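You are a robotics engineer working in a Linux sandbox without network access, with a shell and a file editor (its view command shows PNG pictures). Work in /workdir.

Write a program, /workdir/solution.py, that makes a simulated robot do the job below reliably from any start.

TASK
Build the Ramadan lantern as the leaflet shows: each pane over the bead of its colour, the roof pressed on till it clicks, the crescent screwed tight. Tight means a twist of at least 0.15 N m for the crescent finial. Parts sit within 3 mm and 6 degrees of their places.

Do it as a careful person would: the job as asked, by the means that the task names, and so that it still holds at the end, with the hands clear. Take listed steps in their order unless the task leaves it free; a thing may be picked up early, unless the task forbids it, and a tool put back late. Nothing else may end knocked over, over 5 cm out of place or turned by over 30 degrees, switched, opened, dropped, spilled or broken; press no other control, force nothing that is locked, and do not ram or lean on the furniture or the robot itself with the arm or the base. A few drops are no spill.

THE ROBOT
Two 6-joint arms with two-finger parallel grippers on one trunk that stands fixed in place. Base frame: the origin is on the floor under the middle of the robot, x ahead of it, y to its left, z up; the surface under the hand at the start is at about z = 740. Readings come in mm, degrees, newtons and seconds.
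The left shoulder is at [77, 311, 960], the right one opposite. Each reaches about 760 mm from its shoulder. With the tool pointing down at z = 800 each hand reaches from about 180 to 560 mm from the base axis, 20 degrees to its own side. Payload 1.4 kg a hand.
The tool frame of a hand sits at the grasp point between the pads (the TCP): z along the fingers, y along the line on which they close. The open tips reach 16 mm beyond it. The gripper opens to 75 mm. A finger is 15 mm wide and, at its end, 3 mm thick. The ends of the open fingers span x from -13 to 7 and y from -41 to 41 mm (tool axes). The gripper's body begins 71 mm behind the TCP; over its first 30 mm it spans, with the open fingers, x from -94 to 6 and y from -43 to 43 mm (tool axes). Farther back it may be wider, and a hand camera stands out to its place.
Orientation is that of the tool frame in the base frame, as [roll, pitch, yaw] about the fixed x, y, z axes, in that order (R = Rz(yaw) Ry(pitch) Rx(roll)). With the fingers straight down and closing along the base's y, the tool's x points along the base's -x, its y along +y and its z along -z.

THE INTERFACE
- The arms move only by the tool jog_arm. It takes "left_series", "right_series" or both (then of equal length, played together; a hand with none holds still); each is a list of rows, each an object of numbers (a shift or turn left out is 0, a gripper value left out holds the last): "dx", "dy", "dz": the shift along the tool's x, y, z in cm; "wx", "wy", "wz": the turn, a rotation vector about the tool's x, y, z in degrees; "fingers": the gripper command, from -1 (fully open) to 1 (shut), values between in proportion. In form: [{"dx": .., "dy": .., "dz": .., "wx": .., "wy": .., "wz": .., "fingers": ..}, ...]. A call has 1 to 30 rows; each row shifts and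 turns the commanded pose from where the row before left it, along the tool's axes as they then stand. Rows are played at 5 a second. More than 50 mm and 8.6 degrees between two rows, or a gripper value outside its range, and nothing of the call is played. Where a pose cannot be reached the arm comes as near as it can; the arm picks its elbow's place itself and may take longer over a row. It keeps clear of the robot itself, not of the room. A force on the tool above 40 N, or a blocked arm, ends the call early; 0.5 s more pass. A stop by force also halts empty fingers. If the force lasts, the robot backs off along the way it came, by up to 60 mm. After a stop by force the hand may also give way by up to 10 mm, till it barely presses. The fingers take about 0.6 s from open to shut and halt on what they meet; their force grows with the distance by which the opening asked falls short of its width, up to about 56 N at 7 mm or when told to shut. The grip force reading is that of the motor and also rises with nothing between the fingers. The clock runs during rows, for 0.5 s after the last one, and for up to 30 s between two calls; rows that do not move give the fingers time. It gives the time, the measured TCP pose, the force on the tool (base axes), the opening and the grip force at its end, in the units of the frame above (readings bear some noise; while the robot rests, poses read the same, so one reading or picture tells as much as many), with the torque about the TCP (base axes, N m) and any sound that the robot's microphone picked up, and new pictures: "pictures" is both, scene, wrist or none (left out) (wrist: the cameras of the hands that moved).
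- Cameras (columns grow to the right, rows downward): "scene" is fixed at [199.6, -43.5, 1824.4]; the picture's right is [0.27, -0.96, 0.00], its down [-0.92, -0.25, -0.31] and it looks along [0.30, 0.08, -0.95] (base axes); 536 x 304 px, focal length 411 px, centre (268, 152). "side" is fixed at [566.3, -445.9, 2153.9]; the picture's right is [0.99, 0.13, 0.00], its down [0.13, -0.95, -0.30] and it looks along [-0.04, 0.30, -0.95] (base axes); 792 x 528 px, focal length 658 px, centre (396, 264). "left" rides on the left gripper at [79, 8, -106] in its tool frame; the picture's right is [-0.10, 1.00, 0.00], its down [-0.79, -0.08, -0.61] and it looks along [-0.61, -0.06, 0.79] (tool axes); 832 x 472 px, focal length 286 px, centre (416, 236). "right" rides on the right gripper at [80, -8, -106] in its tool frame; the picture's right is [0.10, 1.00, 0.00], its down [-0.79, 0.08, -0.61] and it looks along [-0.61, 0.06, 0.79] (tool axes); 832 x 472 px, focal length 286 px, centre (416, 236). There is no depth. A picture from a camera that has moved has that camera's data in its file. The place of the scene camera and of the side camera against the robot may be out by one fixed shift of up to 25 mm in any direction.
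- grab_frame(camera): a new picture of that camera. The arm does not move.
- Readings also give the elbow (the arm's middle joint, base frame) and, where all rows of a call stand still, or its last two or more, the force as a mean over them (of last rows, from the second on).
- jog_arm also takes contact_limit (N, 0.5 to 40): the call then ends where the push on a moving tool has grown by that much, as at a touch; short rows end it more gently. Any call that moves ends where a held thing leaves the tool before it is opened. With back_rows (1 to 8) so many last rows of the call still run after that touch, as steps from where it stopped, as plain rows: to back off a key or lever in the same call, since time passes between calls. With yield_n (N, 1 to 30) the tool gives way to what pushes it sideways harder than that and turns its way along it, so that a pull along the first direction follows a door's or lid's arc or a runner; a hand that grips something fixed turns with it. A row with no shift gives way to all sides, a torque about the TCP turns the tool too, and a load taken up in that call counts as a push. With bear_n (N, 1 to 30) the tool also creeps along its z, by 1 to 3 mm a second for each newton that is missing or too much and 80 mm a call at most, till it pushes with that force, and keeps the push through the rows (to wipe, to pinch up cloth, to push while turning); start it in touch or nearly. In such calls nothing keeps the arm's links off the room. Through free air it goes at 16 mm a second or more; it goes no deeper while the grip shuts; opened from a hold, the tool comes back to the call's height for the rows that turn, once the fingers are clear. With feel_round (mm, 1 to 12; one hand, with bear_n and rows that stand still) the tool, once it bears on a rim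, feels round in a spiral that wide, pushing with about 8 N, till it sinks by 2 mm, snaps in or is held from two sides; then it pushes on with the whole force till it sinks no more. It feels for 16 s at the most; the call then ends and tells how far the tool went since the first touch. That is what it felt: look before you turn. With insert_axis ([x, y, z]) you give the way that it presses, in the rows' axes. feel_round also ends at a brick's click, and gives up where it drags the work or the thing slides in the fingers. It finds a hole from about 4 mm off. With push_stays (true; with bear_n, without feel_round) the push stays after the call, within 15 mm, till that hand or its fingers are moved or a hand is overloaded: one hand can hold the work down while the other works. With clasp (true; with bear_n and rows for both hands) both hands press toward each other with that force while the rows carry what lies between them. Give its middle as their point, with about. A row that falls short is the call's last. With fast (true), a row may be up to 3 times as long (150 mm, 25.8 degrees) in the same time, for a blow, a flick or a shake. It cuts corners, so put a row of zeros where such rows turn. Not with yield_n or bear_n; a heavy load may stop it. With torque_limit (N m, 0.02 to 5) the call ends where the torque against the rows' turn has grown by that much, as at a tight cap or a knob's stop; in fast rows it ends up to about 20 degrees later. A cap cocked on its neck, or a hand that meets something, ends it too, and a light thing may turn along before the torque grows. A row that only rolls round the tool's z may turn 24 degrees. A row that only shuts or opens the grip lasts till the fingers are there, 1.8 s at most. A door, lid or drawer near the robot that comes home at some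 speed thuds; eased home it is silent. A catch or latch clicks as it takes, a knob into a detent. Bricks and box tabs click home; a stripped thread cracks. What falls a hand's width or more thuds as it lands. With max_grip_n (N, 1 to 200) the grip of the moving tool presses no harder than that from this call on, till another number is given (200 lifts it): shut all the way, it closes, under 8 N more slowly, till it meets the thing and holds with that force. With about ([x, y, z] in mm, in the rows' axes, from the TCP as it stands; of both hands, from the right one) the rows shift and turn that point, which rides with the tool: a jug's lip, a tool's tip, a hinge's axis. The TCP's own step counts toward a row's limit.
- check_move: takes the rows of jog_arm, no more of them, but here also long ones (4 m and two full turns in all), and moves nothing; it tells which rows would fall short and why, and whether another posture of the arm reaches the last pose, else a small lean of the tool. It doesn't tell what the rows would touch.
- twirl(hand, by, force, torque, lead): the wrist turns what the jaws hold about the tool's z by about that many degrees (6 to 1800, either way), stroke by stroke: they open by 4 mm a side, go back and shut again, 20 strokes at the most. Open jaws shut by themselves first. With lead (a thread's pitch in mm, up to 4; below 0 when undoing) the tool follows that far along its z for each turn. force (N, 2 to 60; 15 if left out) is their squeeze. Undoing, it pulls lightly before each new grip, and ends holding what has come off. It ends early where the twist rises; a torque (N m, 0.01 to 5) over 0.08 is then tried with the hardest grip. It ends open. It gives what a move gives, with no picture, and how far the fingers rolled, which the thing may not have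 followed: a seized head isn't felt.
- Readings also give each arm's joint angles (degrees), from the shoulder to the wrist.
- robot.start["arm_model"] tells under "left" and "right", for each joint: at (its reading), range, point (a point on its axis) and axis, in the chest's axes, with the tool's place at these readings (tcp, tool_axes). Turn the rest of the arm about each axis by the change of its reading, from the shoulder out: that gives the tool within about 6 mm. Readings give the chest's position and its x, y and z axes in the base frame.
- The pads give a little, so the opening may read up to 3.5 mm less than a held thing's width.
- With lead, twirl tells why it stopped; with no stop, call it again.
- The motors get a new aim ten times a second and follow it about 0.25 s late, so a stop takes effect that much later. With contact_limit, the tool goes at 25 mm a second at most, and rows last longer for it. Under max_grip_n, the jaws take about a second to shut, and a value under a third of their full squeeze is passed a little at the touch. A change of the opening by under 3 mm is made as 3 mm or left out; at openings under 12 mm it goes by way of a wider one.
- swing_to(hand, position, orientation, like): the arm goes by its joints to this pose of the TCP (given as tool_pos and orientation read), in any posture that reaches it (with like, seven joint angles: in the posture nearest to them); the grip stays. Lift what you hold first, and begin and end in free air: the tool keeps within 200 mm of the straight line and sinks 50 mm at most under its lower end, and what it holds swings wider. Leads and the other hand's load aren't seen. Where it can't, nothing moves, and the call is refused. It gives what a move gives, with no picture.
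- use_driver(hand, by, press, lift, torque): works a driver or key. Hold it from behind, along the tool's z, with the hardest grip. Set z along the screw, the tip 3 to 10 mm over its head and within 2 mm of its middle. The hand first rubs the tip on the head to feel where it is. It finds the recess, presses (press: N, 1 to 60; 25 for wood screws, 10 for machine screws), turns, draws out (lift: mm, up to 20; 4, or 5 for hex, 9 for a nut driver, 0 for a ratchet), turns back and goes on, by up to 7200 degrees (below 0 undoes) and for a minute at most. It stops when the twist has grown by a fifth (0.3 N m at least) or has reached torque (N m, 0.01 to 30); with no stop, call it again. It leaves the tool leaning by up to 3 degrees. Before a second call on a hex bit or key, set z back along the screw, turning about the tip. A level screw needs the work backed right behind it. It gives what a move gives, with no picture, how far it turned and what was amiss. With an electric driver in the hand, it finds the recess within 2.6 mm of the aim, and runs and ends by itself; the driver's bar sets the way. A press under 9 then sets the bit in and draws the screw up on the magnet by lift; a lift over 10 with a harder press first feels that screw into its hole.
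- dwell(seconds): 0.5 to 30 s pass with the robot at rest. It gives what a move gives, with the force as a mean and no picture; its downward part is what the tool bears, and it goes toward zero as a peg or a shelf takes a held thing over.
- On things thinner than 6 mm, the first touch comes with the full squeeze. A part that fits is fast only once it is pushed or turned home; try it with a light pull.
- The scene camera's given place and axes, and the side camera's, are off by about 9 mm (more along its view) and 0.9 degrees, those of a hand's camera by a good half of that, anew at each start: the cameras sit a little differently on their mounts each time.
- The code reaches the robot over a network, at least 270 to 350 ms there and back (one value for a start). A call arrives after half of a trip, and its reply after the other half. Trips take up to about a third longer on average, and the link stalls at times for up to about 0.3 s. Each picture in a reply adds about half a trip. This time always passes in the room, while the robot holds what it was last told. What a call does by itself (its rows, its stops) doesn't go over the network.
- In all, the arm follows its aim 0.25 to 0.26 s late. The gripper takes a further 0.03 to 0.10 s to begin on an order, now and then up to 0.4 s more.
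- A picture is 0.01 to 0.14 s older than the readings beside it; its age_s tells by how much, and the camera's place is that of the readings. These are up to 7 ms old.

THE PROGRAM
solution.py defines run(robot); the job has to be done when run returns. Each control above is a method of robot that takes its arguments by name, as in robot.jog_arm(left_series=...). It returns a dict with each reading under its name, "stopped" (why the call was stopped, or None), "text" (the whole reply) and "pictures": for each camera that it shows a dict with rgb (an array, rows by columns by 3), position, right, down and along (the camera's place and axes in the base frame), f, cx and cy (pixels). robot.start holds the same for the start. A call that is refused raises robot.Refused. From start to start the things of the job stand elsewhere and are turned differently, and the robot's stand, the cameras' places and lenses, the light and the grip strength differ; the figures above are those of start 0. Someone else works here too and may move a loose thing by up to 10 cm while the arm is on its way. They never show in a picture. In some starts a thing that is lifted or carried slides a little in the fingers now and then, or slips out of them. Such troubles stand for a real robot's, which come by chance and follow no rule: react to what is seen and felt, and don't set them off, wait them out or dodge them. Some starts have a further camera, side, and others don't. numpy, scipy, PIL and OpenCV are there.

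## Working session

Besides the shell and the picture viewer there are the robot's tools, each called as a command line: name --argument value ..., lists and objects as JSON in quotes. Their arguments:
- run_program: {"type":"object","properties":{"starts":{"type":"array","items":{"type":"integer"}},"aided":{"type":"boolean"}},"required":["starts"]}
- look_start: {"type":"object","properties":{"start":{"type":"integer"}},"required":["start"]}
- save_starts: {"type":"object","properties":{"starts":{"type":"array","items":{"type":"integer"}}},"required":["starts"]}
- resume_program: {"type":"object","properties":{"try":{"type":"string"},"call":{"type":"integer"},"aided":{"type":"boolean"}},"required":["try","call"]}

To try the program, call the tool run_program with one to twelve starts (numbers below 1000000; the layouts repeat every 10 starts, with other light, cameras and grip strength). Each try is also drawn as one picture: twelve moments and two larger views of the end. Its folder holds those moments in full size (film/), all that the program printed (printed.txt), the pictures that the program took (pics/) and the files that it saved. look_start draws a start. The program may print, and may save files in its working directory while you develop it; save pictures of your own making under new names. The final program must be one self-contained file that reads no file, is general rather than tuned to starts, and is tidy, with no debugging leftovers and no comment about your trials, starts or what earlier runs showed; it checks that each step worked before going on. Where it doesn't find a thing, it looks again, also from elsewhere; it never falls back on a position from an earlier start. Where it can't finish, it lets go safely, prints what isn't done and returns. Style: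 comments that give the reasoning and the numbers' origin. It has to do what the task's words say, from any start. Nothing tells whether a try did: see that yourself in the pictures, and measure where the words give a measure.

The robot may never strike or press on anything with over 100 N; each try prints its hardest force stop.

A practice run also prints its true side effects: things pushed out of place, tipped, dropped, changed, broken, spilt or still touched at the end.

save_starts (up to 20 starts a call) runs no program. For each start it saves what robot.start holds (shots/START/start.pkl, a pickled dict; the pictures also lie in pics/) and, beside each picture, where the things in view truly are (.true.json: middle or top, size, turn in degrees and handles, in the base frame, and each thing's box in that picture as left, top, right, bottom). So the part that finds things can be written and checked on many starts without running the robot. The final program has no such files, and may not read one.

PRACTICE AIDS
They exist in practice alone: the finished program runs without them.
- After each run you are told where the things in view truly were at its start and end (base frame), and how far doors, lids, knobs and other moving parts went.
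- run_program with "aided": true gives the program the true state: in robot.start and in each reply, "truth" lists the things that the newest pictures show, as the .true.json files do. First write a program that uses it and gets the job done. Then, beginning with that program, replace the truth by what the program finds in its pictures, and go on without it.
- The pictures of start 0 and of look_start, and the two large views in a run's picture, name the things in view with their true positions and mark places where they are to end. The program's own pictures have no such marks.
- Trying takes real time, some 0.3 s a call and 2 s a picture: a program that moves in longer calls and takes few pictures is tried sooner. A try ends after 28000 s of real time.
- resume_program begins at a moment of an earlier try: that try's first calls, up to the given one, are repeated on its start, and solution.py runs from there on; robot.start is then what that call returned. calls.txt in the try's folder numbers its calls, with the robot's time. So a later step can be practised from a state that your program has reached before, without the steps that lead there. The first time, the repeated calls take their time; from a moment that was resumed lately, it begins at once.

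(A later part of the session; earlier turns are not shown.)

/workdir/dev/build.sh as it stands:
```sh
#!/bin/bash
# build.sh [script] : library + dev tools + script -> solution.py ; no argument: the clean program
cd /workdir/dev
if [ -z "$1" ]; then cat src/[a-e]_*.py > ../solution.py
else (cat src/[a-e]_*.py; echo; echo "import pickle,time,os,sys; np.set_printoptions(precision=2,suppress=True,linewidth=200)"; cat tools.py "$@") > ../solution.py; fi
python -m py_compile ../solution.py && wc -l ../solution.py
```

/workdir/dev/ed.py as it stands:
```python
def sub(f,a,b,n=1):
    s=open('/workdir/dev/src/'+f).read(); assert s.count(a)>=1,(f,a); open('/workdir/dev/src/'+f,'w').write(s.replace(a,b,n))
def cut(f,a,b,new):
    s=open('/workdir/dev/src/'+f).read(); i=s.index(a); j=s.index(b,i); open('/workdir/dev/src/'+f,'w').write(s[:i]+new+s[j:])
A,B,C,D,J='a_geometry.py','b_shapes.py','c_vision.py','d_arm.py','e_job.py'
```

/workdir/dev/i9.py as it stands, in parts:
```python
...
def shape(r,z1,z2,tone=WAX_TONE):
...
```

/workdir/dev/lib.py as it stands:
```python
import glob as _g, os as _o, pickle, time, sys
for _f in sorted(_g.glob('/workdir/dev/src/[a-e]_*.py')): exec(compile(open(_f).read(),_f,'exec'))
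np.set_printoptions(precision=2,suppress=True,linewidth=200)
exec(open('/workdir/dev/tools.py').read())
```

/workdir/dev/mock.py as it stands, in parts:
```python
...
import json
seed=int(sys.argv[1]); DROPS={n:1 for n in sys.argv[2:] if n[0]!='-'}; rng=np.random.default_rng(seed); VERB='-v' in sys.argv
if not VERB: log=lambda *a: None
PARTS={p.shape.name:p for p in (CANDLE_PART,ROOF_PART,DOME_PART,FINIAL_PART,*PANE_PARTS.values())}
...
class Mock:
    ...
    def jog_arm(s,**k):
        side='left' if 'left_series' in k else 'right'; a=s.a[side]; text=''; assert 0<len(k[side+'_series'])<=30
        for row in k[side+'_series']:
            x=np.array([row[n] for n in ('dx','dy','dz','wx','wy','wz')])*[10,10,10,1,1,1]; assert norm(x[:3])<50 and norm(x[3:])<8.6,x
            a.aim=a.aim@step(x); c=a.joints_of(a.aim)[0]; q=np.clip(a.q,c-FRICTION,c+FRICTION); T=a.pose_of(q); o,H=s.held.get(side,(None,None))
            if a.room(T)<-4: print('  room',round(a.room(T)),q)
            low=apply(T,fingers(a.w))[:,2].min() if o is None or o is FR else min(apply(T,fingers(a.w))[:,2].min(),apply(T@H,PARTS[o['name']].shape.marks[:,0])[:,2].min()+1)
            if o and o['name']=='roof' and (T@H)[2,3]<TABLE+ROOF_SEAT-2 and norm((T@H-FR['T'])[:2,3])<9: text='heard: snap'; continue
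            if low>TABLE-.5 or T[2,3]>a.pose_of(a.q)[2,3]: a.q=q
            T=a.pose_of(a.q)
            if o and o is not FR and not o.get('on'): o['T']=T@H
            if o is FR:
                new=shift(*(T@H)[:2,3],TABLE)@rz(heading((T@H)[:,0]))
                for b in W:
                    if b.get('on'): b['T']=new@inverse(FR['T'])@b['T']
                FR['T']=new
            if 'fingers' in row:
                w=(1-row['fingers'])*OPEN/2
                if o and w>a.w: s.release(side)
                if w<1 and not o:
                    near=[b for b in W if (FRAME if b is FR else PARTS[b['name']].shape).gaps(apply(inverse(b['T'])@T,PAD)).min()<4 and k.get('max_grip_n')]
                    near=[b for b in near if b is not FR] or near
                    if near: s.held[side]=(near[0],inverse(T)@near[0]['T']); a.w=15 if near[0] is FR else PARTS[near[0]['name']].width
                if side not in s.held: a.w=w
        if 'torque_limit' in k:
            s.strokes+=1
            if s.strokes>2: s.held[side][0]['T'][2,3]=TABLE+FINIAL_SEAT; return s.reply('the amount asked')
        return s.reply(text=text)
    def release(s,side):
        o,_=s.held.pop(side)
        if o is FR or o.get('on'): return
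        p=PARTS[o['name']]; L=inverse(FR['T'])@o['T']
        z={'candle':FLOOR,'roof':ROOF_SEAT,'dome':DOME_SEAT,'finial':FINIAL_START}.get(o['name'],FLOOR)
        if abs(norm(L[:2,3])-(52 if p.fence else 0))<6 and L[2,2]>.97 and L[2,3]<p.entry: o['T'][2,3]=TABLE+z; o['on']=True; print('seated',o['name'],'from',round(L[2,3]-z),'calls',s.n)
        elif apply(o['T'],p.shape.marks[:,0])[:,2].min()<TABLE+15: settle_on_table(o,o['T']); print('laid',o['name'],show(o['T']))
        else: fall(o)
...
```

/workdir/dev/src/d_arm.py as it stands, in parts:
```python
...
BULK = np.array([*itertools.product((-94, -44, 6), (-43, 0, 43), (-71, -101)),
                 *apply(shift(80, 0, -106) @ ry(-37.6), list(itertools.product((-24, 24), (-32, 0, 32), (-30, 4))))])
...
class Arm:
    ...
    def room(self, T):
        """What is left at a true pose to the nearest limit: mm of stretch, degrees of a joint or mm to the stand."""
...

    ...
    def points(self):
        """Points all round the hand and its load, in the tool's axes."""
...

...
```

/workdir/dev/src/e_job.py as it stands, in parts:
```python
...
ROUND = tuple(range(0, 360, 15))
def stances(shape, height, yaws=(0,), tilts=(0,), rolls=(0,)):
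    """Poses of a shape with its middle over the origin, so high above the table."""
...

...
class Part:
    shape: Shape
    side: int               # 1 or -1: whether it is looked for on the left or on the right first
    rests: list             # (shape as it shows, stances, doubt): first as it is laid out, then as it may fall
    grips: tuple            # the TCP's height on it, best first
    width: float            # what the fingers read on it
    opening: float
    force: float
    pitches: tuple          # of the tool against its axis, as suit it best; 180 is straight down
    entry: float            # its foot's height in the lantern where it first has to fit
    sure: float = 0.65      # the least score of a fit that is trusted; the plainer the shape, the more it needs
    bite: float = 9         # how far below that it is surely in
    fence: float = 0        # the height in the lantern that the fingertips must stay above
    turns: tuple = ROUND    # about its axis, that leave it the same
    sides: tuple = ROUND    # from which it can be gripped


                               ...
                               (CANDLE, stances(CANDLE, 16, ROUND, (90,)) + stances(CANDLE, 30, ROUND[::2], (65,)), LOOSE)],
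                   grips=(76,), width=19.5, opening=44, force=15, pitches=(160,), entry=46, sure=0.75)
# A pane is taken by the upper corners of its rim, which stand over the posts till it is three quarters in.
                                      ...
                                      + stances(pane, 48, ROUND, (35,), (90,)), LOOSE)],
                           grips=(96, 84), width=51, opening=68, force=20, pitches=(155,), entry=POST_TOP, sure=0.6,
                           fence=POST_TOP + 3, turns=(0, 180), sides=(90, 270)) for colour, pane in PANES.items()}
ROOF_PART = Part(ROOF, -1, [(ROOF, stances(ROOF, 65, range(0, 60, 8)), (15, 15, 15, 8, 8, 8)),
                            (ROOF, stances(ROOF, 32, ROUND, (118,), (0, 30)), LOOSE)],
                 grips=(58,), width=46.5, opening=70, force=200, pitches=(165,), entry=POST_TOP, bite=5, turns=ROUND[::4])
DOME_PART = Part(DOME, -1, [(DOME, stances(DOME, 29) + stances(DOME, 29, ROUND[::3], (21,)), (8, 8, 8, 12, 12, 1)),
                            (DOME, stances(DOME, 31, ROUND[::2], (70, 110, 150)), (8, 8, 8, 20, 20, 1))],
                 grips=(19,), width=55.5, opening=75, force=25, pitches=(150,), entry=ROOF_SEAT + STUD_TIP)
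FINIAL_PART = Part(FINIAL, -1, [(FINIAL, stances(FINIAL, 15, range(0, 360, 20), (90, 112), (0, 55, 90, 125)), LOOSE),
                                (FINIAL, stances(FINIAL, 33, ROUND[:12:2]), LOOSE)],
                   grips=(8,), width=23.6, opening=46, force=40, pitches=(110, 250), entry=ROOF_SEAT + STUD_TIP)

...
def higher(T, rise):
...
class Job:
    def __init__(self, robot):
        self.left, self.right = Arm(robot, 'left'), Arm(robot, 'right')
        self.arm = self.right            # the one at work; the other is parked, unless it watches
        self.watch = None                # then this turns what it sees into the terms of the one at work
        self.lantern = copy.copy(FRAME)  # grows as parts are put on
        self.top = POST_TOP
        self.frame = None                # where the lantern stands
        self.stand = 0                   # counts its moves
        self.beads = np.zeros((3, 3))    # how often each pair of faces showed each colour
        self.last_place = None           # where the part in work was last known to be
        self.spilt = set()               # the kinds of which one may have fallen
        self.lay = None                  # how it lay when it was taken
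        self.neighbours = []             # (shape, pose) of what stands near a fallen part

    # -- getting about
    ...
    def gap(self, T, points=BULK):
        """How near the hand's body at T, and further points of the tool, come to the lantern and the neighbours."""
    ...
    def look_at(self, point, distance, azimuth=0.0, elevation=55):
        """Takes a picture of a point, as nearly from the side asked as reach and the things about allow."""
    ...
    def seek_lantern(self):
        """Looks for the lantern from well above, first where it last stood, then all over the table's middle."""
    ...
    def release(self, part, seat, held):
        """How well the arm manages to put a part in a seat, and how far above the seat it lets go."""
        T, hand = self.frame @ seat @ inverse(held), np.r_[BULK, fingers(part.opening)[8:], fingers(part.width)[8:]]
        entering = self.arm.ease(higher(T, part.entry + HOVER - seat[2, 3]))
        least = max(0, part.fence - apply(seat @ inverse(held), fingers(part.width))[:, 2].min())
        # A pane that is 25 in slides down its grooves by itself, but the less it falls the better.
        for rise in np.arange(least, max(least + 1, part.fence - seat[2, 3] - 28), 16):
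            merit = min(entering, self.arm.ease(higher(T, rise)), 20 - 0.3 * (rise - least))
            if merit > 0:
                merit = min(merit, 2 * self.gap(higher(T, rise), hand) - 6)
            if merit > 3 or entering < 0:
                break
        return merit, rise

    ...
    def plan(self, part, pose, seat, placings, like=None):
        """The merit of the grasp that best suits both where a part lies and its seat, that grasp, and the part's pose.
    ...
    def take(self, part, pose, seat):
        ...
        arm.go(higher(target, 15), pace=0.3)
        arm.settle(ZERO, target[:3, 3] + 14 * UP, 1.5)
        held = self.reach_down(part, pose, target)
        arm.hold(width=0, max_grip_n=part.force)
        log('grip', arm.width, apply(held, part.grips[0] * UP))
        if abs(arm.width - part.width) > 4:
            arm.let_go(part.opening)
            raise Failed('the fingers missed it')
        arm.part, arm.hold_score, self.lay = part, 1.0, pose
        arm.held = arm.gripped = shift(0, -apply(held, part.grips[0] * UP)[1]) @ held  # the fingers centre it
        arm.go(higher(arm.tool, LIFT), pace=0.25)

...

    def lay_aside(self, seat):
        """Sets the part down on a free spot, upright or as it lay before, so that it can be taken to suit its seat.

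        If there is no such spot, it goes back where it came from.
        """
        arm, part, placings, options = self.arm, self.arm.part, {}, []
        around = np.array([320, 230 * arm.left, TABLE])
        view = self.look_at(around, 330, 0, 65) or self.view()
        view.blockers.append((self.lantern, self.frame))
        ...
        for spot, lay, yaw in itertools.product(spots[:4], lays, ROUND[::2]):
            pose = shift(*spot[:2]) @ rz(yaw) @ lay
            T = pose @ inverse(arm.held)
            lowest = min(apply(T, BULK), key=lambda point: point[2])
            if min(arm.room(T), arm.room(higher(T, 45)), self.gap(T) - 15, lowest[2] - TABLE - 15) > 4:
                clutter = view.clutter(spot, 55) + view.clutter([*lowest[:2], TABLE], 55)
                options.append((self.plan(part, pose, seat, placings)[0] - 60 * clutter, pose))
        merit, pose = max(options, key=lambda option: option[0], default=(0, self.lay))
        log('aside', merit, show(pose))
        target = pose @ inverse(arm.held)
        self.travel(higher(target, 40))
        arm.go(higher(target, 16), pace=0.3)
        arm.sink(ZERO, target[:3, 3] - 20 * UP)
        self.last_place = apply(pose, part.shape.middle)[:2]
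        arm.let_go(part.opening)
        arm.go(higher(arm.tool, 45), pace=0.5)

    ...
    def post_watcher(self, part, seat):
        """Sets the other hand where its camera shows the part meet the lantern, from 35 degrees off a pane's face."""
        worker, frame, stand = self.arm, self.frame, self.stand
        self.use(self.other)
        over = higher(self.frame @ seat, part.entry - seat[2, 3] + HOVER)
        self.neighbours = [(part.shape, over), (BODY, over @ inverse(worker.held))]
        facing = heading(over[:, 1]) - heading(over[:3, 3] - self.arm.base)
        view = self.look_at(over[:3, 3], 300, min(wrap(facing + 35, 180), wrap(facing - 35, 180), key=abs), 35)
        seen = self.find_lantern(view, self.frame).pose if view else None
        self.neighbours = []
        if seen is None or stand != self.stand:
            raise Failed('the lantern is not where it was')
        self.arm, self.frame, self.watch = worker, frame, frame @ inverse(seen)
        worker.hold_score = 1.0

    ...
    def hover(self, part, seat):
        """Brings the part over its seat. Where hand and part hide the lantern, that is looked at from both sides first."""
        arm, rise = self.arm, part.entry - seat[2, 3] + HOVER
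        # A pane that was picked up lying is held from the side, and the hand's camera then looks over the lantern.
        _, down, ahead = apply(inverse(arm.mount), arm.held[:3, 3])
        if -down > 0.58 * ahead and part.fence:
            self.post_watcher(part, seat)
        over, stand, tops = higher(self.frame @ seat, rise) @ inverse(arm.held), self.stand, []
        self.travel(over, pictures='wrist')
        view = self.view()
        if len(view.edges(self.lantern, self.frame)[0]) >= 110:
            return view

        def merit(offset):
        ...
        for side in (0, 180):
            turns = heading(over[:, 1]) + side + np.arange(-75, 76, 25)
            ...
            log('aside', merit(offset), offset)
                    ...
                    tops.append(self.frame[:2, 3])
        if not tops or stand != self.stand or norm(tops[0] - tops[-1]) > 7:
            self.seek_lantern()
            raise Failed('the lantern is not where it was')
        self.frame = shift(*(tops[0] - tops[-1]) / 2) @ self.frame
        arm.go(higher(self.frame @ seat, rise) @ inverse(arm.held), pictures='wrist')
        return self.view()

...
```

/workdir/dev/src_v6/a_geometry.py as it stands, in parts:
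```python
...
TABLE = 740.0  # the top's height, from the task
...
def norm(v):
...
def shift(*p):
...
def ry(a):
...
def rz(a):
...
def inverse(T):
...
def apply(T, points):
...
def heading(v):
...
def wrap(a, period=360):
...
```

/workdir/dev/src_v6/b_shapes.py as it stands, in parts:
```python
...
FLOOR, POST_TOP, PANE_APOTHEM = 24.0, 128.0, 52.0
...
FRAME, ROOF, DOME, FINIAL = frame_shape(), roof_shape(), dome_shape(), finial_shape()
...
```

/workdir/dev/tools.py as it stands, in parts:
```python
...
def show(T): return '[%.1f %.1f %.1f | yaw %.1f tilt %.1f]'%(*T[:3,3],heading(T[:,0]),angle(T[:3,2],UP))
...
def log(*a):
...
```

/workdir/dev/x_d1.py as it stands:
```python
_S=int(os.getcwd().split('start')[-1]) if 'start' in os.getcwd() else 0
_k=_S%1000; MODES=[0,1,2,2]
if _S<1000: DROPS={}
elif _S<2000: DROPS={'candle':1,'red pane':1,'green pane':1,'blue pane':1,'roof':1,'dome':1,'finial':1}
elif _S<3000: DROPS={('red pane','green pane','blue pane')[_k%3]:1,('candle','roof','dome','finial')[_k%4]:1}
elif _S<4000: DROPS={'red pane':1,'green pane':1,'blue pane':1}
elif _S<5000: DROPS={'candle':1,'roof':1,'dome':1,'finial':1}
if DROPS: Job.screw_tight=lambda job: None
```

```bash
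cd /workdir/dev; sed -i 's/^if not VERB: log=lambda \*a: None/import lib\nif not VERB: lib.log=lambda *a: None/' mock.py; python mock.py 3 -v 2>&1 | sed -n '/spot roof/,$p' | head -40;  python mock.py 3 | head -30
```

```text
#214 spot roof 0.9 262 [406.3 -474.4 747.3 | yaw -64.0 tilt 6.0]
#215 spot roof 0.9 400 [406.3 -474.4 747.3 | yaw -64.0 tilt 6.0]
#215 plan 69.19 165.0 [-7.87 -0.17  1.82 -0.07 -4.6  22.19]
#216 spot roof 0.9 370 [406.3 -474.4 747.3 | yaw -64.0 tilt 6.0]
#216 plan 69.19 165.0 [ 0. -0. -0.  0.  0.  0.]
#217 spot roof 0.9 368 [406.3 -474.4 747.3 | yaw -64.0 tilt 6.0]
#217 plan 69.19 165.0 [ 0. -0. -0.  0.  0.  0.]
#223 short 0.71 False
#224 grip 46.5 [ 0.05 -0.02  0.72]
#225 turn 19.91 0
#226 held 0.9 326 True [ 0.   -0.02 -0.    0.    0.    0.  ]
#226 aside 111.68 [-88.59  15.87  20.  ]
#227 held 0.9 326 True [ 0.   -0.02  0.    0.    0.    0.  ]
#227 lantern 0.9 187 [303.0 18.0 740.0 | yaw -20.0 tilt 0.0]
#227 aside 137.68 [ 73.58 -51.82  20.  ]
#228 held 0.9 326 True [ 0.   -0.02  0.    0.    0.    0.  ]
#228 lantern 0.9 200 [303.0 18.0 740.0 | yaw -20.0 tilt 0.0]
#229 held 0.9 326 True [ 0.   -0.02  0.    0.    0.    0.  ]
#229 follow 0.9 68 [303.0 18.0 740.0 | yaw -20.0 tilt 0.0]
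#229 enter 20.0 [-0.  0. 28.  0.  0.  0.]
#230 held 0.9 326 True [ 0.   -0.02  0.    0.    0.    0.  ]
#230 follow 0.9 69 [303.0 18.0 740.0 | yaw -20.0 tilt 0.0]
#230 enter 6.0 [-0.  0. 14.  0.  0.  0.]
#235 sunk -0.44 [-0.07 -0.02 -5.44]
#235 held 0.9 326 True [ 0.   -0.02 -0.    0.    0.    0.  ]
#235 follow 0.9 68 [303.0 18.0 740.0 | yaw -20.0 tilt 0.0]
#235 enter -5.44 [-0.07 -0.02  2.56 -0.35  1.5  -0.  ]
#236 down -0.33 [-0.12 -0.03 -0.33 -0.43  1.88 -0.  ]
#237 press 6 [302.93  17.9  859.67] [-0.6, 0.5, -0.2] heard: snap
#238 press 10 [295.57   8.15 839.64] [-0.6, 0.5, -0.2] heard: snapheard: snap
fell roof [335.4 -96.9 798.9 | yaw 129.1 tilt 118.0]
#242 lantern 0.9 194 [303.0 18.0 740.0 | yaw -20.0 tilt 0.0]
#242 inspect 0.3 308 (1.0, array([0., 0., 0., 0., 0., 0.]))
#243 lantern 0.9 215 [303.0 18.0 740.0 | yaw -20.0 tilt 0.0]
#243 inspect 0.3 301 (1.0, array([0., 0., 0., 0., 0., 0.]))
#244 lantern 0.9 205 [303.0 18.0 740.0 | yaw -20.0 tilt 0.0]
#244 inspect 0.3 332 (1.0, array([0., 0., 0., 0., 0., 0.]))
roof: it is not in its place; trying again
#247 lantern 0.9 449 [303.0 18.0 740.0 | yaw -20.0 tilt 0.0]
#247 errors [0. 0. 0. 0. 0. 0. 0. 0. 0.] [303.0 18.0 740.0 | yaw -20.0 tilt 0.0]
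seated candle from 0 calls 51
seated red pane from 27 calls 77
seated red pane from 27 calls 103
seated green pane from 27 calls 129
seated green pane from 27 calls 156
seated blue pane from 27 calls 182
seated blue pane from 27 calls 208
fell roof [335.4 -96.9 798.9 | yaw 129.1 tilt 118.0]
roof: it is not in its place; trying again
laid roof [323.9 254.0 800.9 | yaw -19.9 tilt 116.6]
laid roof [346.8 272.3 801.9 | yaw 11.9 tilt 116.5]
fell roof [310.7 -139.1 806.2 | yaw -150.0 tilt 118.0]
roof: it is not in its place; trying again
laid roof [321.5 221.1 805.7 | yaw -96.5 tilt 119.2]
roof: the lantern is not where it was; trying again
roof: the lantern is not where it was; trying again
roof: the lantern is not where it was; trying again
roof: the lantern is not where it was; trying again
roof: the lantern is not where it was; trying again
Stopped at the roof: it could not be put in its place. Not done: roof, dome, crescent, screwing.
laid roof [280.3 398.1 805.1 | yaw 90.8 tilt 120.8]
time 25 calls 421 on 7
```

```bash
cd /workdir/dev; sed -i "s/and norm((T@H-FR\['T'\])\[:2,3\])<9: text/and norm((a.pose_of(a.q)@H-FR['T'])[:2,3])<9: text/" mock.py; python mock.py 3 | tail -12; for s in 0 1 2 4; do echo "== $s"; python mock.py $s red green blue | grep -v "^seated" | uniq -c | tail -22 > /tmp/m$s.txt & [ $((s%2)) = 1 ] && wait; done; wait; tail -n 30 /tmp/m[0124].txt
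```

```text
seated blue pane from 27 calls 208
seated roof from 0 calls 239
seated dome from 0 calls 265
seated finial from -1 calls 298
screwing the crescent: the fingers missed the nut; trying again
screwing the crescent: the fingers missed the nut; trying again
screwing the crescent: the fingers missed the nut; trying again
screwing the crescent: the fingers missed the nut; trying again
screwing the crescent: the fingers missed the nut; trying again
screwing the crescent: the fingers missed the nut; trying again
Stopped at the screwing: it could not be screwed tight. Not done: screwing.
time 13 calls 362 on 10
== 0
== 1
== 2
== 4
==> /tmp/m0.txt <==
      1 fell red pane [377.6 229.8 741.5 | yaw 105.0 tilt 90.0]
      1 red pane: it slipped out of the fingers; trying again
      1 laid red pane [332.3 279.2 742.6 | yaw -15.0 tilt 89.1]
      1 fell red pane [307.6 174.8 741.5 | yaw 90.0 tilt 90.0]
      1 red pane: it is not in its place; trying again
      1 fell green pane [566.3 346.5 741.5 | yaw -165.0 tilt 90.0]
      1 green pane: it slipped out of the fingers; trying again
      1 fell blue pane [422.9 18.5 741.5 | yaw 165.0 tilt 90.0]
      1 blue pane: it slipped out of the fingers; trying again
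      6 screwing the crescent: the fingers missed the nut; trying again
      1 Stopped at the screwing: it could not be screwed tight. Not done: screwing.
      1 time 20 calls 518 on 10

==> /tmp/m1.txt <==
      1 fell red pane [358.4 344.9 741.5 | yaw 30.0 tilt 90.0]
      1 red pane: it slipped out of the fingers; trying again
      1 fell red pane [344.9 -163.7 741.5 | yaw -120.0 tilt 90.0]
      1 red pane: it is not in its place; trying again
      1 laid red pane [323.3 215.9 742.3 | yaw -60.0 tilt 88.3]
      1 fell red pane [198.0 -68.5 741.5 | yaw 45.0 tilt 90.0]
      1 red pane: it is not in its place; trying again
      1 laid red pane [230.0 243.4 746.3 | yaw 75.0 tilt 92.7]
      1 fell green pane [412.6 250.9 741.5 | yaw -0.0 tilt 90.0]
      1 green pane: it slipped out of the fingers; trying again
      1 fell blue pane [521.6 223.2 741.5 | yaw -60.0 tilt 90.0]
      1 blue pane: it slipped out of the fingers; trying again
      1 fell blue pane [305.0 117.8 741.5 | yaw -135.0 tilt 90.0]
      1 blue pane: it is not in its place; trying again
      9 blue pane: it lies out of reach; trying again
      1 Stopped at the blue pane: it could not be put in its place. Not done: blue pane, roof, dome, crescent, screwing.
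      1 time 26 calls 594 on 6

==> /tmp/m2.txt <==
      1 fell red pane [370.8 376.2 741.5 | yaw 15.0 tilt 90.0]
      1 red pane: it slipped out of the fingers; trying again
      1 fell green pane [529.4 414.2 741.5 | yaw -15.0 tilt 90.0]
      1 green pane: it slipped out of the fingers; trying again
      1 fell green pane [399.4 4.4 741.5 | yaw 120.0 tilt 90.0]
      1 green pane: it is not in its place; trying again
      1 laid green pane [228.4 190.2 745.5 | yaw 90.0 tilt 92.1]
      1 fell blue pane [445.9 278.1 741.5 | yaw -0.0 tilt 90.0]
      1 blue pane: it slipped out of the fingers; trying again
      6 screwing the crescent: the fingers missed the nut; trying again
      1 Stopped at the screwing: it could not be screwed tight. Not done: screwing.
      1 time 22 calls 514 on 10

==> /tmp/m4.txt <==
      1 fell red pane [290.0 213.7 741.5 | yaw 75.0 tilt 90.0]
      1 red pane: it slipped out of the fingers; trying again
      1 fell green pane [351.0 206.5 741.5 | yaw 105.0 tilt 90.0]
      1 green pane: it slipped out of the fingers; trying again
      1 fell green pane [328.2 -94.8 741.5 | yaw 60.0 tilt 90.0]
      1 green pane: it is not in its place; trying again
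      1 fell blue pane [360.7 122.7 741.5 | yaw -150.0 tilt 90.0]
      1 blue pane: it slipped out of the fingers; trying again
      1 laid blue pane [319.0 218.9 743.2 | yaw 180.0 tilt 90.3]
      6 screwing the crescent: the fingers missed the nut; trying again
      1 Stopped at the screwing: it could not be screwed tight. Not done: screwing.
      1 time 21 calls 508 on 10
```

```bash
cd /workdir/dev; sed -i "s/near=\[b for b in near if b is not FR\] or near/near=sorted(near,key=lambda b:-b['T'][2,3])/" mock.py; python mock.py 4 red green blue -v > /tmp/v.txt; grep -n "fell" /tmp/v.txt; awk '/fell green/{n++} n==1' /tmp/v.txt | cut -c1-150 | head -50
```

```text
61:fell red pane [290.0 213.7 741.5 | yaw 75.0 tilt 90.0]
127:fell green pane [351.0 206.5 741.5 | yaw 105.0 tilt 90.0]
151:fell green pane [328.2 -94.8 741.5 | yaw 60.0 tilt 90.0]
229:fell blue pane [360.7 122.7 741.5 | yaw -150.0 tilt 90.0]
fell green pane [351.0 206.5 741.5 | yaw 105.0 tilt 90.0]
green pane: it slipped out of the fingers; trying again
#147 spot green pane 0.9 128 [351.0 206.5 741.5 | yaw 105.0 tilt 90.0]
#148 spot green pane 0.9 128 [351.0 206.5 741.5 | yaw 105.0 tilt 90.0]
#148 neighbours [('green pane', '[556.0 261.0 752.0 | yaw -85.0 tilt 0.0]'), ('blue pane', '[483.0 254.0 752.0 | yaw -85.0 tilt 0.0]'), ('blue pane', 
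#148 plan 36.83 120.0 [  8.99 -25.54  -2.07 -10.41 -16.65 -26.43]
#149 spot green pane 0.9 128 [351.0 206.5 741.5 | yaw 105.0 tilt 90.0]
#149 plan 36.83 120.0 [ 0.    0.01 -0.    0.    0.    0.  ]
#150 spot green pane 0.9 128 [351.0 206.5 741.5 | yaw 105.0 tilt 90.0]
#150 plan 36.83 120.0 [ 0.  0. -0. -0.  0. -0.]
#159 short 1.35 True
#161 grip 51 [-0.68 -0.49 17.79]
#162 turn 8.33 0
#163 held 0.9 123 True [ 0.64 -0.52  1.19  0.    0.    0.  ]
#163 follow 0.9 171 [303.0 18.0 740.0 | yaw 40.0 tilt 0.0]
#163 enter 20.0 [  0.49  -1.37 124.     0.    -0.    -0.  ]
#164 held 0.9 123 True [ 0.64 -0.52  1.19  0.    0.    0.  ]
#164 follow 0.9 161 [303.0 18.0 740.0 | yaw 40.0 tilt 0.0]
#164 enter 6.0 [  0.  -0. 110.   0.  -0.  -0.]
#170 sunk -0.36 [-0.17  0.02 -9.36]
#170 held 0.9 123 True [ 0.64 -0.52  1.19  0.    0.    0.  ]
#170 follow 0.9 147 [303.0 18.0 740.0 | yaw 40.0 tilt 0.0]
#170 enter -9.36 [-0.17  0.02 94.64  0.36  2.38 -0.  ]
#173 down -0.35 [-0.16  0.02 -0.35  0.11  0.75 -0.  ]
```

```bash
cd /workdir/dev; sed -i "s/^        p=PARTS\[o\['name'\]\]; L=inverse(FR\['T'\])@o\['T'\]/        p=PARTS[o['name']]; o['T']=end_over(p,o['T']) if p.fence and o['T'][2,2]<0 else o['T']; L=inverse(FR['T'])@o['T']/" mock.py
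cat > mc.sh <<'EOF'
#!/bin/bash
# mc.sh first last drops...
a=$1; b=$2; shift; shift
seq $a $b | xargs -P2 -I{} sh -c "python mock.py {} \"\$@\" > /tmp/m{}.txt 2>&1" _ "$@"
for s in $(seq $a $b); do echo "$s: $(grep -v '^seated\|slipped\|^fell\|room\|^time' /tmp/m$s.txt | sed 's/; trying again//; s/ \[.*//' | uniq -c | sed 's/^ *//' | tr '\n' '|' | cut -c1-330) $(grep -c room /tmp/m$s.txt)"; done
EOF
chmod +x mc.sh; ./mc.sh 0 29 red green blue
```

```text
0: 1 laid red pane|1 The lantern is built.| 0
1: 1 The lantern is built.| 0
2: 1 The lantern is built.| 0
3: 1 laid green pane|1 The lantern is built.| 0
4: 1 The lantern is built.| 0
5: 1 The lantern is built.| 0
6: 1 laid red pane|1 laid blue pane|1 The lantern is built.| 0
7: 10 laid blue pane|1 Stopped at the blue pane: it could not be put in its place. Not done: blue pane, roof, dome, crescent, screwing.| 0
8: 10 green pane: it lies out of reach|1 Stopped at the green pane: it could not be put in its place. Not done: green pane, blue pane, blue pane, roof, dome, crescent, screwing.| 0
9: 1 The lantern is built.| 0
10: 1 The lantern is built.| 0
11: 1 The lantern is built.| 0
12: 1 The lantern is built.| 0
13: 1 The lantern is built.| 0
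14: 1 laid green pane|1 laid blue pane|1 The lantern is built.| 0
15: 1 laid red pane|1 The lantern is built.| 0
16: 1 laid blue pane|1 The lantern is built.| 0
17: 1 laid blue pane|1 The lantern is built.| 0
18: 1 laid green pane|1 The lantern is built.| 0
19: 1 laid red pane|1 The lantern is built.| 0
20: 1 laid red pane|1 The lantern is built.| 0
21: 1 The lantern is built.| 0
22: 1 The lantern is built.| 0
23: 1 laid red pane|1 The lantern is built.| 0
24: 1 The lantern is built.| 0
25: 1 laid red pane|1 The lantern is built.| 0
26: 1 laid blue pane|1 The lantern is built.| 0
27: 9 red pane: it lies out of reach|1 Stopped at the red pane: it could not be put in its place. Not done: red pane, red pane, green pane, green pane, blue pane, blue pane, roof, dome, crescent, screwing.| 0
28: 1 laid blue pane|1 The lantern is built.| 0
29: 1 laid red pane|1 The lantern is built.| 0
```

```bash
cd /workdir/dev; grep -h "fell\|laid" /tmp/m7.txt | tail -11; grep -h "fell\|laid" /tmp/m8.txt /tmp/m27.txt; python mock.py 8 red green blue -v | awk '/fell green/{n++} n==1' | cut -c1-230 | head -14;  python mock.py 7 red green blue -v | awk '/fell blue/{n++} n==1' | grep -v "spot\|neigh" | cut -c1-130 | head -24
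```

```text
fell blue pane [281.3 -192.8 741.5 | yaw 165.0 tilt 90.0]
laid blue pane [332.1 -220.7 742.7 | yaw -15.0 tilt 89.4]
laid blue pane [315.4 -194.2 742.8 | yaw -45.1 tilt 87.6]
laid blue pane [283.2 -194.8 744.1 | yaw 44.9 tilt 87.3]
laid blue pane [230.2 -243.6 744.4 | yaw 105.1 tilt 89.2]
laid blue pane [328.6 -216.9 744.4 | yaw -74.7 tilt 88.9]
laid blue pane [328.5 -216.9 744.2 | yaw -74.5 tilt 87.0]
laid blue pane [323.0 -195.0 742.7 | yaw 45.5 tilt 87.0]
laid blue pane [243.7 -266.5 743.1 | yaw 135.4 tilt 88.6]
laid blue pane [315.3 -194.0 743.5 | yaw -44.7 tilt 89.5]
laid blue pane [315.2 -194.1 743.6 | yaw -44.9 tilt 87.7]
fell red pane [422.2 90.8 741.5 | yaw 30.0 tilt 90.0]
fell green pane [630.9 -7.9 741.5 | yaw 180.0 tilt 90.0]
fell red pane [451.0 181.2 741.5 | yaw -60.0 tilt 90.0]
fell green pane [630.9 -7.9 741.5 | yaw 180.0 tilt 90.0]
green pane: it slipped out of the fingers; trying again
#140 spot green pane 0.9 100 [550.0 124.0 752.0 | yaw -85.0 tilt 0.0]
#141 spot green pane 0.9 100 [550.0 124.0 752.0 | yaw -85.0 tilt 0.0]
#141 neighbours [('blue pane', '[478.0 118.0 752.0 | yaw -85.0 tilt 0.0]'), ('blue pane', '[544.0 200.0 752.0 | yaw -85.0 tilt 0.0]')]
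#141 plan 56.59 160.0 [-27.1   -0.    12.64  -9.49   4.92 -22.9 ]
#142 spot green pane 0.9 100 [550.0 124.0 752.0 | yaw -85.0 tilt 0.0]
#142 plan 56.59 160.0 [ 0. -0. -0.  0. -0. -0.]
#143 spot green pane 0.9 100 [550.0 124.0 752.0 | yaw -85.0 tilt 0.0]
#143 plan 56.59 160.0 [ 0. -0. -0.  0.  0. -0.]
#149 short 0.36 False
#150 grip 51 [ 0.   -0.06  0.38]
#151 turn 11.64 0
#152 held 0.9 121 True [ 0.   -0.06 -0.    0.    0.    0.  ]
fell blue pane [281.3 -192.8 741.5 | yaw 165.0 tilt 90.0]
blue pane: it slipped out of the fingers; trying again
#228 plan 61.21 165.0 [ -8.     0.     1.85  -3.41  -1.99 -13.66]
#229 plan 61.21 165.0 [ 0.01 -0.04 -0.    0.   -0.    0.  ]
#230 plan 61.21 165.0 [ 0.01 -0.04 -0.    0.   -0.    0.  ]
#236 short 0.37 False
#237 grip 51 [-0.03 -0.07  0.39]
#238 turn 13.01 0
#239 held 0.9 120 True [ 0.   -0.07  0.    0.    0.    0.  ]
#239 follow 0.9 439 [303.0 18.0 740.0 | yaw -20.0 tilt 0.0]
#239 enter 20.01 [  0.07   0.01 124.01   0.     0.    -0.  ]
#240 held 0.9 120 True [ 0.   -0.07  0.    0.    0.    0.  ]
#240 follow 0.9 415 [303.0 18.0 740.0 | yaw -20.0 tilt 0.0]
#240 enter 6.12 [  0.07   0.04 110.12   0.02   0.    -0.  ]
#246 sunk -0.24 [ 0.07 -0.18 -9.24]
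#246 held 0.9 120 True [ 0.   -0.07 -0.    0.    0.    0.  ]
#246 follow 0.9 392 [303.0 18.0 740.0 | yaw -20.0 tilt 0.0]
#246 enter -9.24 [ 0.07 -0.18 94.76 -2.77 -0.03 -0.  ]
#249 down -0.28 [ 0.07 -0.18 -0.28 -0.91 -0.01 -0.  ]
seated blue pane from 27 calls 249
#252 lantern 0.9 436 [303.0 18.0 740.0 | yaw -20.0 tilt 0.0]
#252 inspect 0.9 41 (1.0, array([ 0.07, -0.18,  0.  , -0.91, -0.01, -0.  ]))
#262 lantern 0.9 407 [303.0 18.0 740.0 | yaw -20.0 tilt 0.0]
#262 errors [0. 0. 0. 0. 0. 0. 0. 0. 0.] [303.0 18.0 740.0 | yaw -20.0 tilt 0.0]
```

```bash
cd /workdir/dev; ./mc.sh 0 19 candle roof dome finial
```

```text
0: 2 laid candle|1 laid roof|1 The lantern is built.| 0
1: 1 laid candle|1 laid roof|1 The lantern is built.| 0
2: 1 laid candle|1 laid roof|9 laid dome|1 Stopped at the dome: it could not be put in its place. Not done: dome, crescent, screwing.| 0
3: 1 laid candle|1 laid roof|1 The lantern is built.| 2
4: 1 laid candle|9 roof: the lantern is not where it was|1 Stopped at the roof: it could not be put in its place. Not done: roof, dome, crescent, screwing.|1 laid roof| 0
5: 2 laid candle|9 roof: the lantern is not where it was|1 Stopped at the roof: it could not be put in its place. Not done: roof, dome, crescent, screwing.|1 laid roof| 0
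6: 9 candle: it lies out of reach|1 Stopped at the candle: it could not be put in its place. Not done: candle, red pane, red pane, green pane, green pane, blue pane, blue pane, roof, dome, crescent, screwing.| 0
7: 2 laid candle|1 laid roof|9 laid dome|1 Stopped at the dome: it could not be put in its place. Not done: dome, crescent, screwing.| 0
8: 2 laid candle|1 laid roof|1 The lantern is built.| 2
9: 9 roof: the lantern is not where it was|1 Stopped at the roof: it could not be put in its place. Not done: roof, dome, crescent, screwing.|1 laid roof| 0
10: 1 laid candle|9 roof: the lantern is not where it was|1 Stopped at the roof: it could not be put in its place. Not done: roof, dome, crescent, screwing.|1 laid roof| 0
11: 1 laid candle|9 roof: the lantern is not where it was|1 Stopped at the roof: it could not be put in its place. Not done: roof, dome, crescent, screwing.|1 laid roof| 0
12: 2 laid roof|1 The lantern is built.| 0
13: 1 laid candle|1 The lantern is built.| 0
14: 1 laid candle|1 laid roof|1 The lantern is built.| 2
15: 2 laid candle|1 The lantern is built.| 0
16: 1 laid candle|1 laid roof|1 The lantern is built.| 0
17: 1 laid candle|9 roof: the lantern is not where it was|1 Stopped at the roof: it could not be put in its place. Not done: roof, dome, crescent, screwing.|1 laid roof| 0
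18: 1 laid candle|1 laid roof|9 laid dome|1 Stopped at the dome: it could not be put in its place. Not done: dome, crescent, screwing.| 2
19: 2 laid candle|1 laid roof|1 The lantern is built.| 0
```

```bash
cd /workdir/dev; python - <<'EOF'
from ed import *
cut(J,"    def lay_aside(self, seat):","        log('aside', merit, show(pose))",'''    def layings(self, around, seat):
        """The ways to set the held part down on a free spot near a point, by how well it can then be taken for its seat."""
        arm, part, placings = self.arm, self.arm.part, {}
        view = self.look_at(around, 330, 0, 65) or self.view()
        view.blockers.append((self.lantern, self.frame))
        spots = [around + (x, y, 0) for x in range(-40, 121, 40) for y in range(-80, 121, 40)]
        spots = sorted((spot for spot in spots if spot[1] * around[1] > 0),
                       key=lambda spot: view.clutter(spot, 55) + norm(spot - around) / 2000)
        level_grip = rz(90 - heading(inverse(arm.held)[:, 1])) @ shift(*-part.shape.middle)
        for spot, tilt, yaw in itertools.product(spots[:4], part.tilts, ROUND[::2]):
            lay = rz(yaw) @ ry(tilt) @ level_grip
            pose = shift(*spot[:2], TABLE - apply(lay, part.shape.points())[:, 2].min()) @ lay
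            T = pose @ inverse(arm.held)
            lowest = min(apply(T, BULK), key=lambda point: point[2])
            if min(arm.room(T), arm.room(higher(T, 45)), self.gap(T) - 15, lowest[2] - TABLE - 15) > 4:
                clutter = view.clutter(spot, 55) + view.clutter([*lowest[:2], TABLE], 55)
                yield self.plan(part, pose, seat, placings)[0] - 60 * clutter, pose

    def lay_aside(self, seat):
        """Sets the part down so that it can be taken anew to suit its seat, if need be by the other arm.

        If there is no spot for that, it goes back where it came from.
        """
        arm, part, best = self.arm, self.arm.part, (-np.inf, self.lay)
        for x, y in ((320, 230), (440, -40)):
            best = max(self.layings(np.array([x, y * arm.left, TABLE]), seat), key=lambda way: way[0], default=best)
            if best[0] > 5:
                break
        merit, pose = best
''')
sub(J,"""    entry: float            # its foot's""","""    tilts: tuple            # in which it can be set down
    entry: float            # its foot's""")
sub(J,"force=15, pitches=(160,), entry=46, sure=0.75)","force=15, pitches=(160,), tilts=(0, 90, -90), entry=46, sure=0.75)")
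sub(J,"force=20, pitches=(155,), entry=POST_TOP,","force=20, pitches=(155,), tilts=(90, -90), entry=POST_TOP,")
sub(J,"force=200, pitches=(165,), entry","force=200, pitches=(165,), tilts=(0, 118, -118), entry")
sub(J,"force=25, pitches=(150,), entry","force=25, pitches=(150,), tilts=(0, 86, -86), entry")
sub(J,"pitches=(110, 250), entry","pitches=(110, 250), tilts=(0, 90, -90), entry")
sub(J,"ROUND[::2], (70, 110, 150))","ROUND[::2], (86, 140)) + stances(DOME, 27, tilts=(180,))")
sub(J,"        self.lay = None                  # how it lay when it was taken\n","        self.lay = None                  # how it lay when it was taken\n        self.blind = False               # whether it hides the lantern from the hand that holds it\n")
sub(J,"arm.part, arm.hold_score, self.lay = part, 1.0, pose","arm.part, arm.hold_score, self.lay, self.blind = part, 1.0, pose, False")
sub(J,"        if -down > 0.58 * ahead and part.fence:","        if self.blind or (-down > 0.58 * ahead and part.fence):")
sub(J,"""        if not tops or stand != self.stand or norm(tops[0] - tops[-1]) > 7:
            self.seek_lantern()
""","""        if not tops or stand != self.stand or norm(tops[0] - tops[-1]) > 7:
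            self.seek_lantern()
            self.blind = stand == self.stand
""")
sub(J,"""        facing = heading(over[:, 1]) - heading(over[:3, 3] - self.arm.base)
        view = self.look_at(over[:3, 3], 300, min(wrap(facing + 35, 180), wrap(facing - 35, 180), key=abs), 35)
""","""        facing = heading(over[:, 1]) - heading(over[:3, 3] - self.arm.base)
        azimuth = min(wrap(facing + 35, 180), wrap(facing - 35, 180), key=abs) if part.fence else 0
        view = self.look_at(over[:3, 3], 300, azimuth, 35 if part.fence else 20)
""")
EOF
./mc.sh 0 19 candle roof dome finial; ./mc.sh 7 7 red green blue
```

```text
Still running in the background as job /tmp/bash_jobs.1000/e223d5a170c4 (pid 10890).
```

```bash
cat /tmp/bash_jobs.1000/e223d5a170c4/stdout | sed 's/Not done.*|/|/' | cut -c1-260; cat /tmp/bash_jobs.1000/e223d5a170c4/stderr; grep -h time /tmp/m1?.txt | tr '\n' ';'
```

```text
0: 1 laid candle|9 laid roof|1 Stopped at the roof: it could not be put in its place. | 0
1: 1 laid candle|9 laid roof|1 Stopped at the roof: it could not be put in its place. | 0
2: 1 laid candle|9 laid roof|1 Stopped at the roof: it could not be put in its place. | 0
3: 1 laid candle|1 laid roof|1 laid dome|1 The lantern is built.| 0
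4: 1 laid candle|1 roof: the lantern is not where it was|1 The lantern is built.| 1
5: 2 laid candle|1 roof: the lantern is not where it was|1 The lantern is built.| 1
6: 9 candle: it lies out of reach|1 Stopped at the candle: it could not be put in its place. | 0
7: 1 laid candle|9 laid roof|1 Stopped at the roof: it could not be put in its place. | 0
8: 1 laid candle|1 laid roof|1 The lantern is built.| 0
9: 1 roof: the lantern is not where it was|1 The lantern is built.| 0
10: 1 laid candle|1 roof: the lantern is not where it was|1 laid dome|1 The lantern is built.| 1
11: 7 laid candle|1 roof: the lantern is not where it was|1 laid dome|1 The lantern is built.| 0
12: 9 laid roof|1 Stopped at the roof: it could not be put in its place. | 0
13: 2 laid candle|1 laid dome|1 The lantern is built.| 0
14: 2 laid candle|9 laid roof|1 Stopped at the roof: it could not be put in its place. | 0
15: 1 laid candle|1 laid dome|1 The lantern is built.| 0
16: 1 laid candle|1 laid roof|1 The lantern is built.| 0
17: 8 laid candle|1 roof: the lantern is not where it was|1 The lantern is built.| 1
18: 1 laid candle|9 laid roof|1 Stopped at the roof: it could not be put in its place. | 0
19: 7 laid candle|9 laid roof|1 Stopped at the roof: it could not be put in its place. | 0
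7: 2 laid blue pane|1 The lantern is built.| 0
time 39 calls 468 on 10;time 86 calls 647 on 10;time 49 calls 507 on 7;time 42 calls 497 on 10;time 73 calls 567 on 7;time 35 calls 460 on 10;time 44 calls 460 on 10;time 86 calls 652 on 10;time 74 calls 532 on 7;time 117 calls 721 on 7;
```

```bash
cd /workdir/dev; (python mock.py 0 candle roof dome finial -v > /tmp/v0.txt &  python mock.py 17 candle -v > /tmp/v1.txt; wait); awk '/fell roof/{n++} n>=1' /tmp/v0.txt | grep "fell\|laid\|turn\|aside\|grip\|plan" | cut -c1-100 | awk '!/plan/ || !s {print} {s=/plan/}' | head -24;  awk '/fell candle/{n++} n>=1' /tmp/v1.txt | grep "fell\|laid\|turn\|aside\|grip\|plan" | cut -c1-100 | awk '!/plan/ || !s {print} {s=/plan/}' | head -32
```

```text
fell roof [369.9 -69.7 806.2 | yaw 180.0 tilt 118.0]
#289 plan -15.33 75.0 [-38.67  -0.95   8.93 -13.03  21.04  39.82]
#298 grip 46.5 [-0.29 -0.07  0.6 ]
#299 turn -40.53 0
#301 aside -76.21 [415.3 82.8 804.7 | yaw 149.0 tilt 118.0]
laid roof [415.6 83.0 804.4 | yaw 150.7 tilt 117.9]
#318 plan -16.77 60.0 [-38.77  -0.93   8.95   4.2   10.95  25.48]
#327 grip 46.5 [-0.13  0.08  0.57]
#328 turn -73.64 0
#330 aside -79.11 [415.3 -82.8 804.7 | yaw -91.0 tilt 118.0]
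laid roof [415.6 -83.0 805.0 | yaw -92.5 tilt 117.9]
#347 plan -16.79 60.0 [-58.26   0.93  13.45  -4.77  11.01 -25.02]
#356 grip 46.5 [-0.13 -0.08  0.6 ]
#357 turn -65.49 0
#359 aside -76.21 [415.3 82.8 804.5 | yaw 150.4 tilt 118.0]
laid roof [415.6 83.1 804.2 | yaw 152.2 tilt 117.8]
#376 plan -16.79 60.0 [-38.77  -0.93   8.95   4.86  11.02  25.01]
#385 grip 46.5 [-0.13  0.08  0.6 ]
#386 turn -73.65 0
#388 aside -79.11 [415.3 -82.8 804.7 | yaw -91.0 tilt 118.0]
laid roof [415.6 -83.0 805.0 | yaw -92.5 tilt 117.9]
#405 plan -16.79 60.0 [-58.26   0.93  13.45  -4.77  11.01 -25.02]
#414 grip 46.5 [-0.13 -0.08  0.6 ]
#415 turn -65.49 0
fell candle [344.9 -128.7 750.0 | yaw -120.0 tilt 90.0]
#43 plan 37.81 100.0 [-48.7  -34.38  11.24 -25.63   5.02  58.52]
#55 grip 19.5 [-1.03 -2.21 19.18]
#56 turn -0.74 0
#57 aside 35.03 [301.5 267.2 750.0 | yaw 150.0 tilt 90.0]
laid candle [300.5 268.2 751.2 | yaw 148.5 tilt 91.0]
#73 plan -16.65 95.0 [-30.09 -33.05   6.95   6.31  13.6  102.66]
#86 grip 19.5 [-0.14  0.67  8.3 ]
#87 turn -6.91 0
#88 aside 35.02 [301.5 267.2 750.0 | yaw 150.0 tilt 90.0]
laid candle [301.0 267.7 750.9 | yaw 148.9 tilt 90.7]
#104 plan -16.54 95.0 [-30.15 -33.04   6.96   6.51  13.44 102.54]
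#117 grip 19.5 [-0.13  0.67  8.31]
#118 turn -7.17 0
#119 aside 34.97 [301.5 267.2 750.0 | yaw 150.0 tilt 90.0]
laid candle [301.0 267.7 750.9 | yaw 148.9 tilt 90.7]
#135 plan -16.55 95.0 [-30.15 -33.04   6.96   6.51  13.44 102.54]
#148 grip 19.5 [-0.13  0.67  8.32]
#149 turn -7.39 0
#150 aside 34.78 [301.5 267.2 750.0 | yaw 150.0 tilt 90.0]
laid candle [301.0 267.7 750.9 | yaw 148.9 tilt 90.7]
#166 plan -16.54 95.0 [-30.15 -33.04   6.96   6.51  13.44 102.54]
#179 grip 19.5 [-0.13  0.67  8.31]
#180 turn -7.59 0
#181 aside 34.59 [301.5 267.2 750.0 | yaw 150.0 tilt 90.0]
laid candle [301.0 267.7 750.9 | yaw 148.9 tilt 90.7]
#197 plan -16.54 95.0 [-30.15 -33.04   6.96   6.51  13.44 102.54]
#210 grip 19.5 [-0.13  0.67  8.3 ]
#211 turn -7.1 0
#213 aside -75.27 [418.5 -77.2 750.0 | yaw -30.0 tilt 90.0]
laid candle [418.2 -77.1 750.0 | yaw -30.0 tilt 90.0]
#230 plan -16.43 80.0 [-108.8    13.6    25.12   -5.1     2.93  -25.03]
```

```bash
cd /workdir/dev; python - <<'EOF'
from ed import *
sub(J,"""                yield self.plan(part, pose, seat, placings)[0] - 60 * clutter, pose
""","""                merit = self.plan(part, pose, seat, placings)[0]
                # A little chance keeps it from repeating a way that has not led on.
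                yield merit - 60 * clutter + self.dice.normal(0, 3), merit, pose
""")
cut(J,"        arm, part, best = self.arm, self.arm.part, (-np.inf, self.lay)","        log('aside', merit, show(pose))","""        arm, part, best = self.arm, self.arm.part, (0, -np.inf, self.lay)
        for x, y in ((320, 230), (440, -40))[:1 + (part.fence > 0 and self.lay[2, 2] < 0.9)]:
            if best[1] < 20:
                best = max(self.layings(np.array([x, y * arm.left, TABLE]), seat), key=lambda way: way[0], default=best)
        _, merit, pose = best
""")
sub(J,"        self.spilt = set() ","        self.dice = np.random.default_rng(0)\n        self.spilt = set() ")
sub(J,"""        # A pane that is 25 in slides down its grooves by itself, but the less it falls the better.
        for rise in np.arange(least, max(least + 1, part.fence - seat[2, 3] - 28), 16):
""","""        for rise in np.arange(least, max(least, part.slide) + 1, 12):  # the less it slides, the better
""")
sub(J,"""    turns: tuple = ROUND    # about its axis""","""    slide: float = 0        # from how high above its seat it is guided well enough to slide down by itself
    turns: tuple = ROUND    # about its axis""")
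sub(J,"entry=46, sure=0.75)","entry=46, sure=0.75, slide=12)")
sub(J,"fence=POST_TOP + 3,","fence=POST_TOP + 3, slide=78,")
EOF
sed -i 's/DROPS={n:1/DROPS={n:1/' mock.py; timeout 570 ./mc.sh 0 15 candle roof dome finial | sed 's/Not done.*|/|/' | cut -c1-260
```

```text
0: 2 laid candle|1 laid roof|1 The lantern is built.| 0
1: 1 laid candle|1 laid roof|1 laid dome|1 The lantern is built.| 0
2: 1 laid candle|1 laid roof|1 laid dome|1 The lantern is built.| 0
3: 1 laid candle|1 laid roof|1 roof: the lantern is not where it was|1 laid dome|1 The lantern is built.| 0
4: 1 laid candle|1 roof: the lantern is not where it was|1 The lantern is built.| 1
5: 2 laid candle|1 roof: the lantern is not where it was|1 The lantern is built.| 1
6: 9 candle: it lies out of reach|1 Stopped at the candle: it could not be put in its place. | 0
7: 1 laid candle|1 laid roof|1 The lantern is built.| 0
8: 1 laid candle|1 laid roof|1 The lantern is built.| 0
9: 1 roof: the lantern is not where it was|1 The lantern is built.| 0
10: 1 laid candle|1 roof: the lantern is not where it was|1 laid dome|1 The lantern is built.| 1
11: 2 laid candle|1 roof: the lantern is not where it was|1 laid dome|1 The lantern is built.| 0
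12: 1 laid roof|1 The lantern is built.| 0
13: 2 laid candle|1 laid dome|1 The lantern is built.| 0
14: 6 laid candle|1 laid roof|1 laid dome|1 The lantern is built.| 1
15: 2 laid candle|1 laid dome|1 The lantern is built.| 0
```

```bash
cd /workdir/dev; timeout 500 ./mc.sh 30 35 red green blue | cut -c1-200; ./build.sh x_full.py x_drop.py x_d1.py; cp -r src src_v7
```

```text
30: 10 red pane: it lies out of reach|1 Stopped at the red pane: it could not be put in its place. Not done: red pane, green pane, green pane, blue pane, blue pane, roof, dome, crescent, screwing.| 0
31: 1 The lantern is built.| 0
32: 1 laid blue pane|1 The lantern is built.| 0
33: 1 The lantern is built.| 0
34: 1 The lantern is built.| 0
35: 1 laid red pane|1 laid blue pane|1 The lantern is built.| 0
2021 ../solution.py
```

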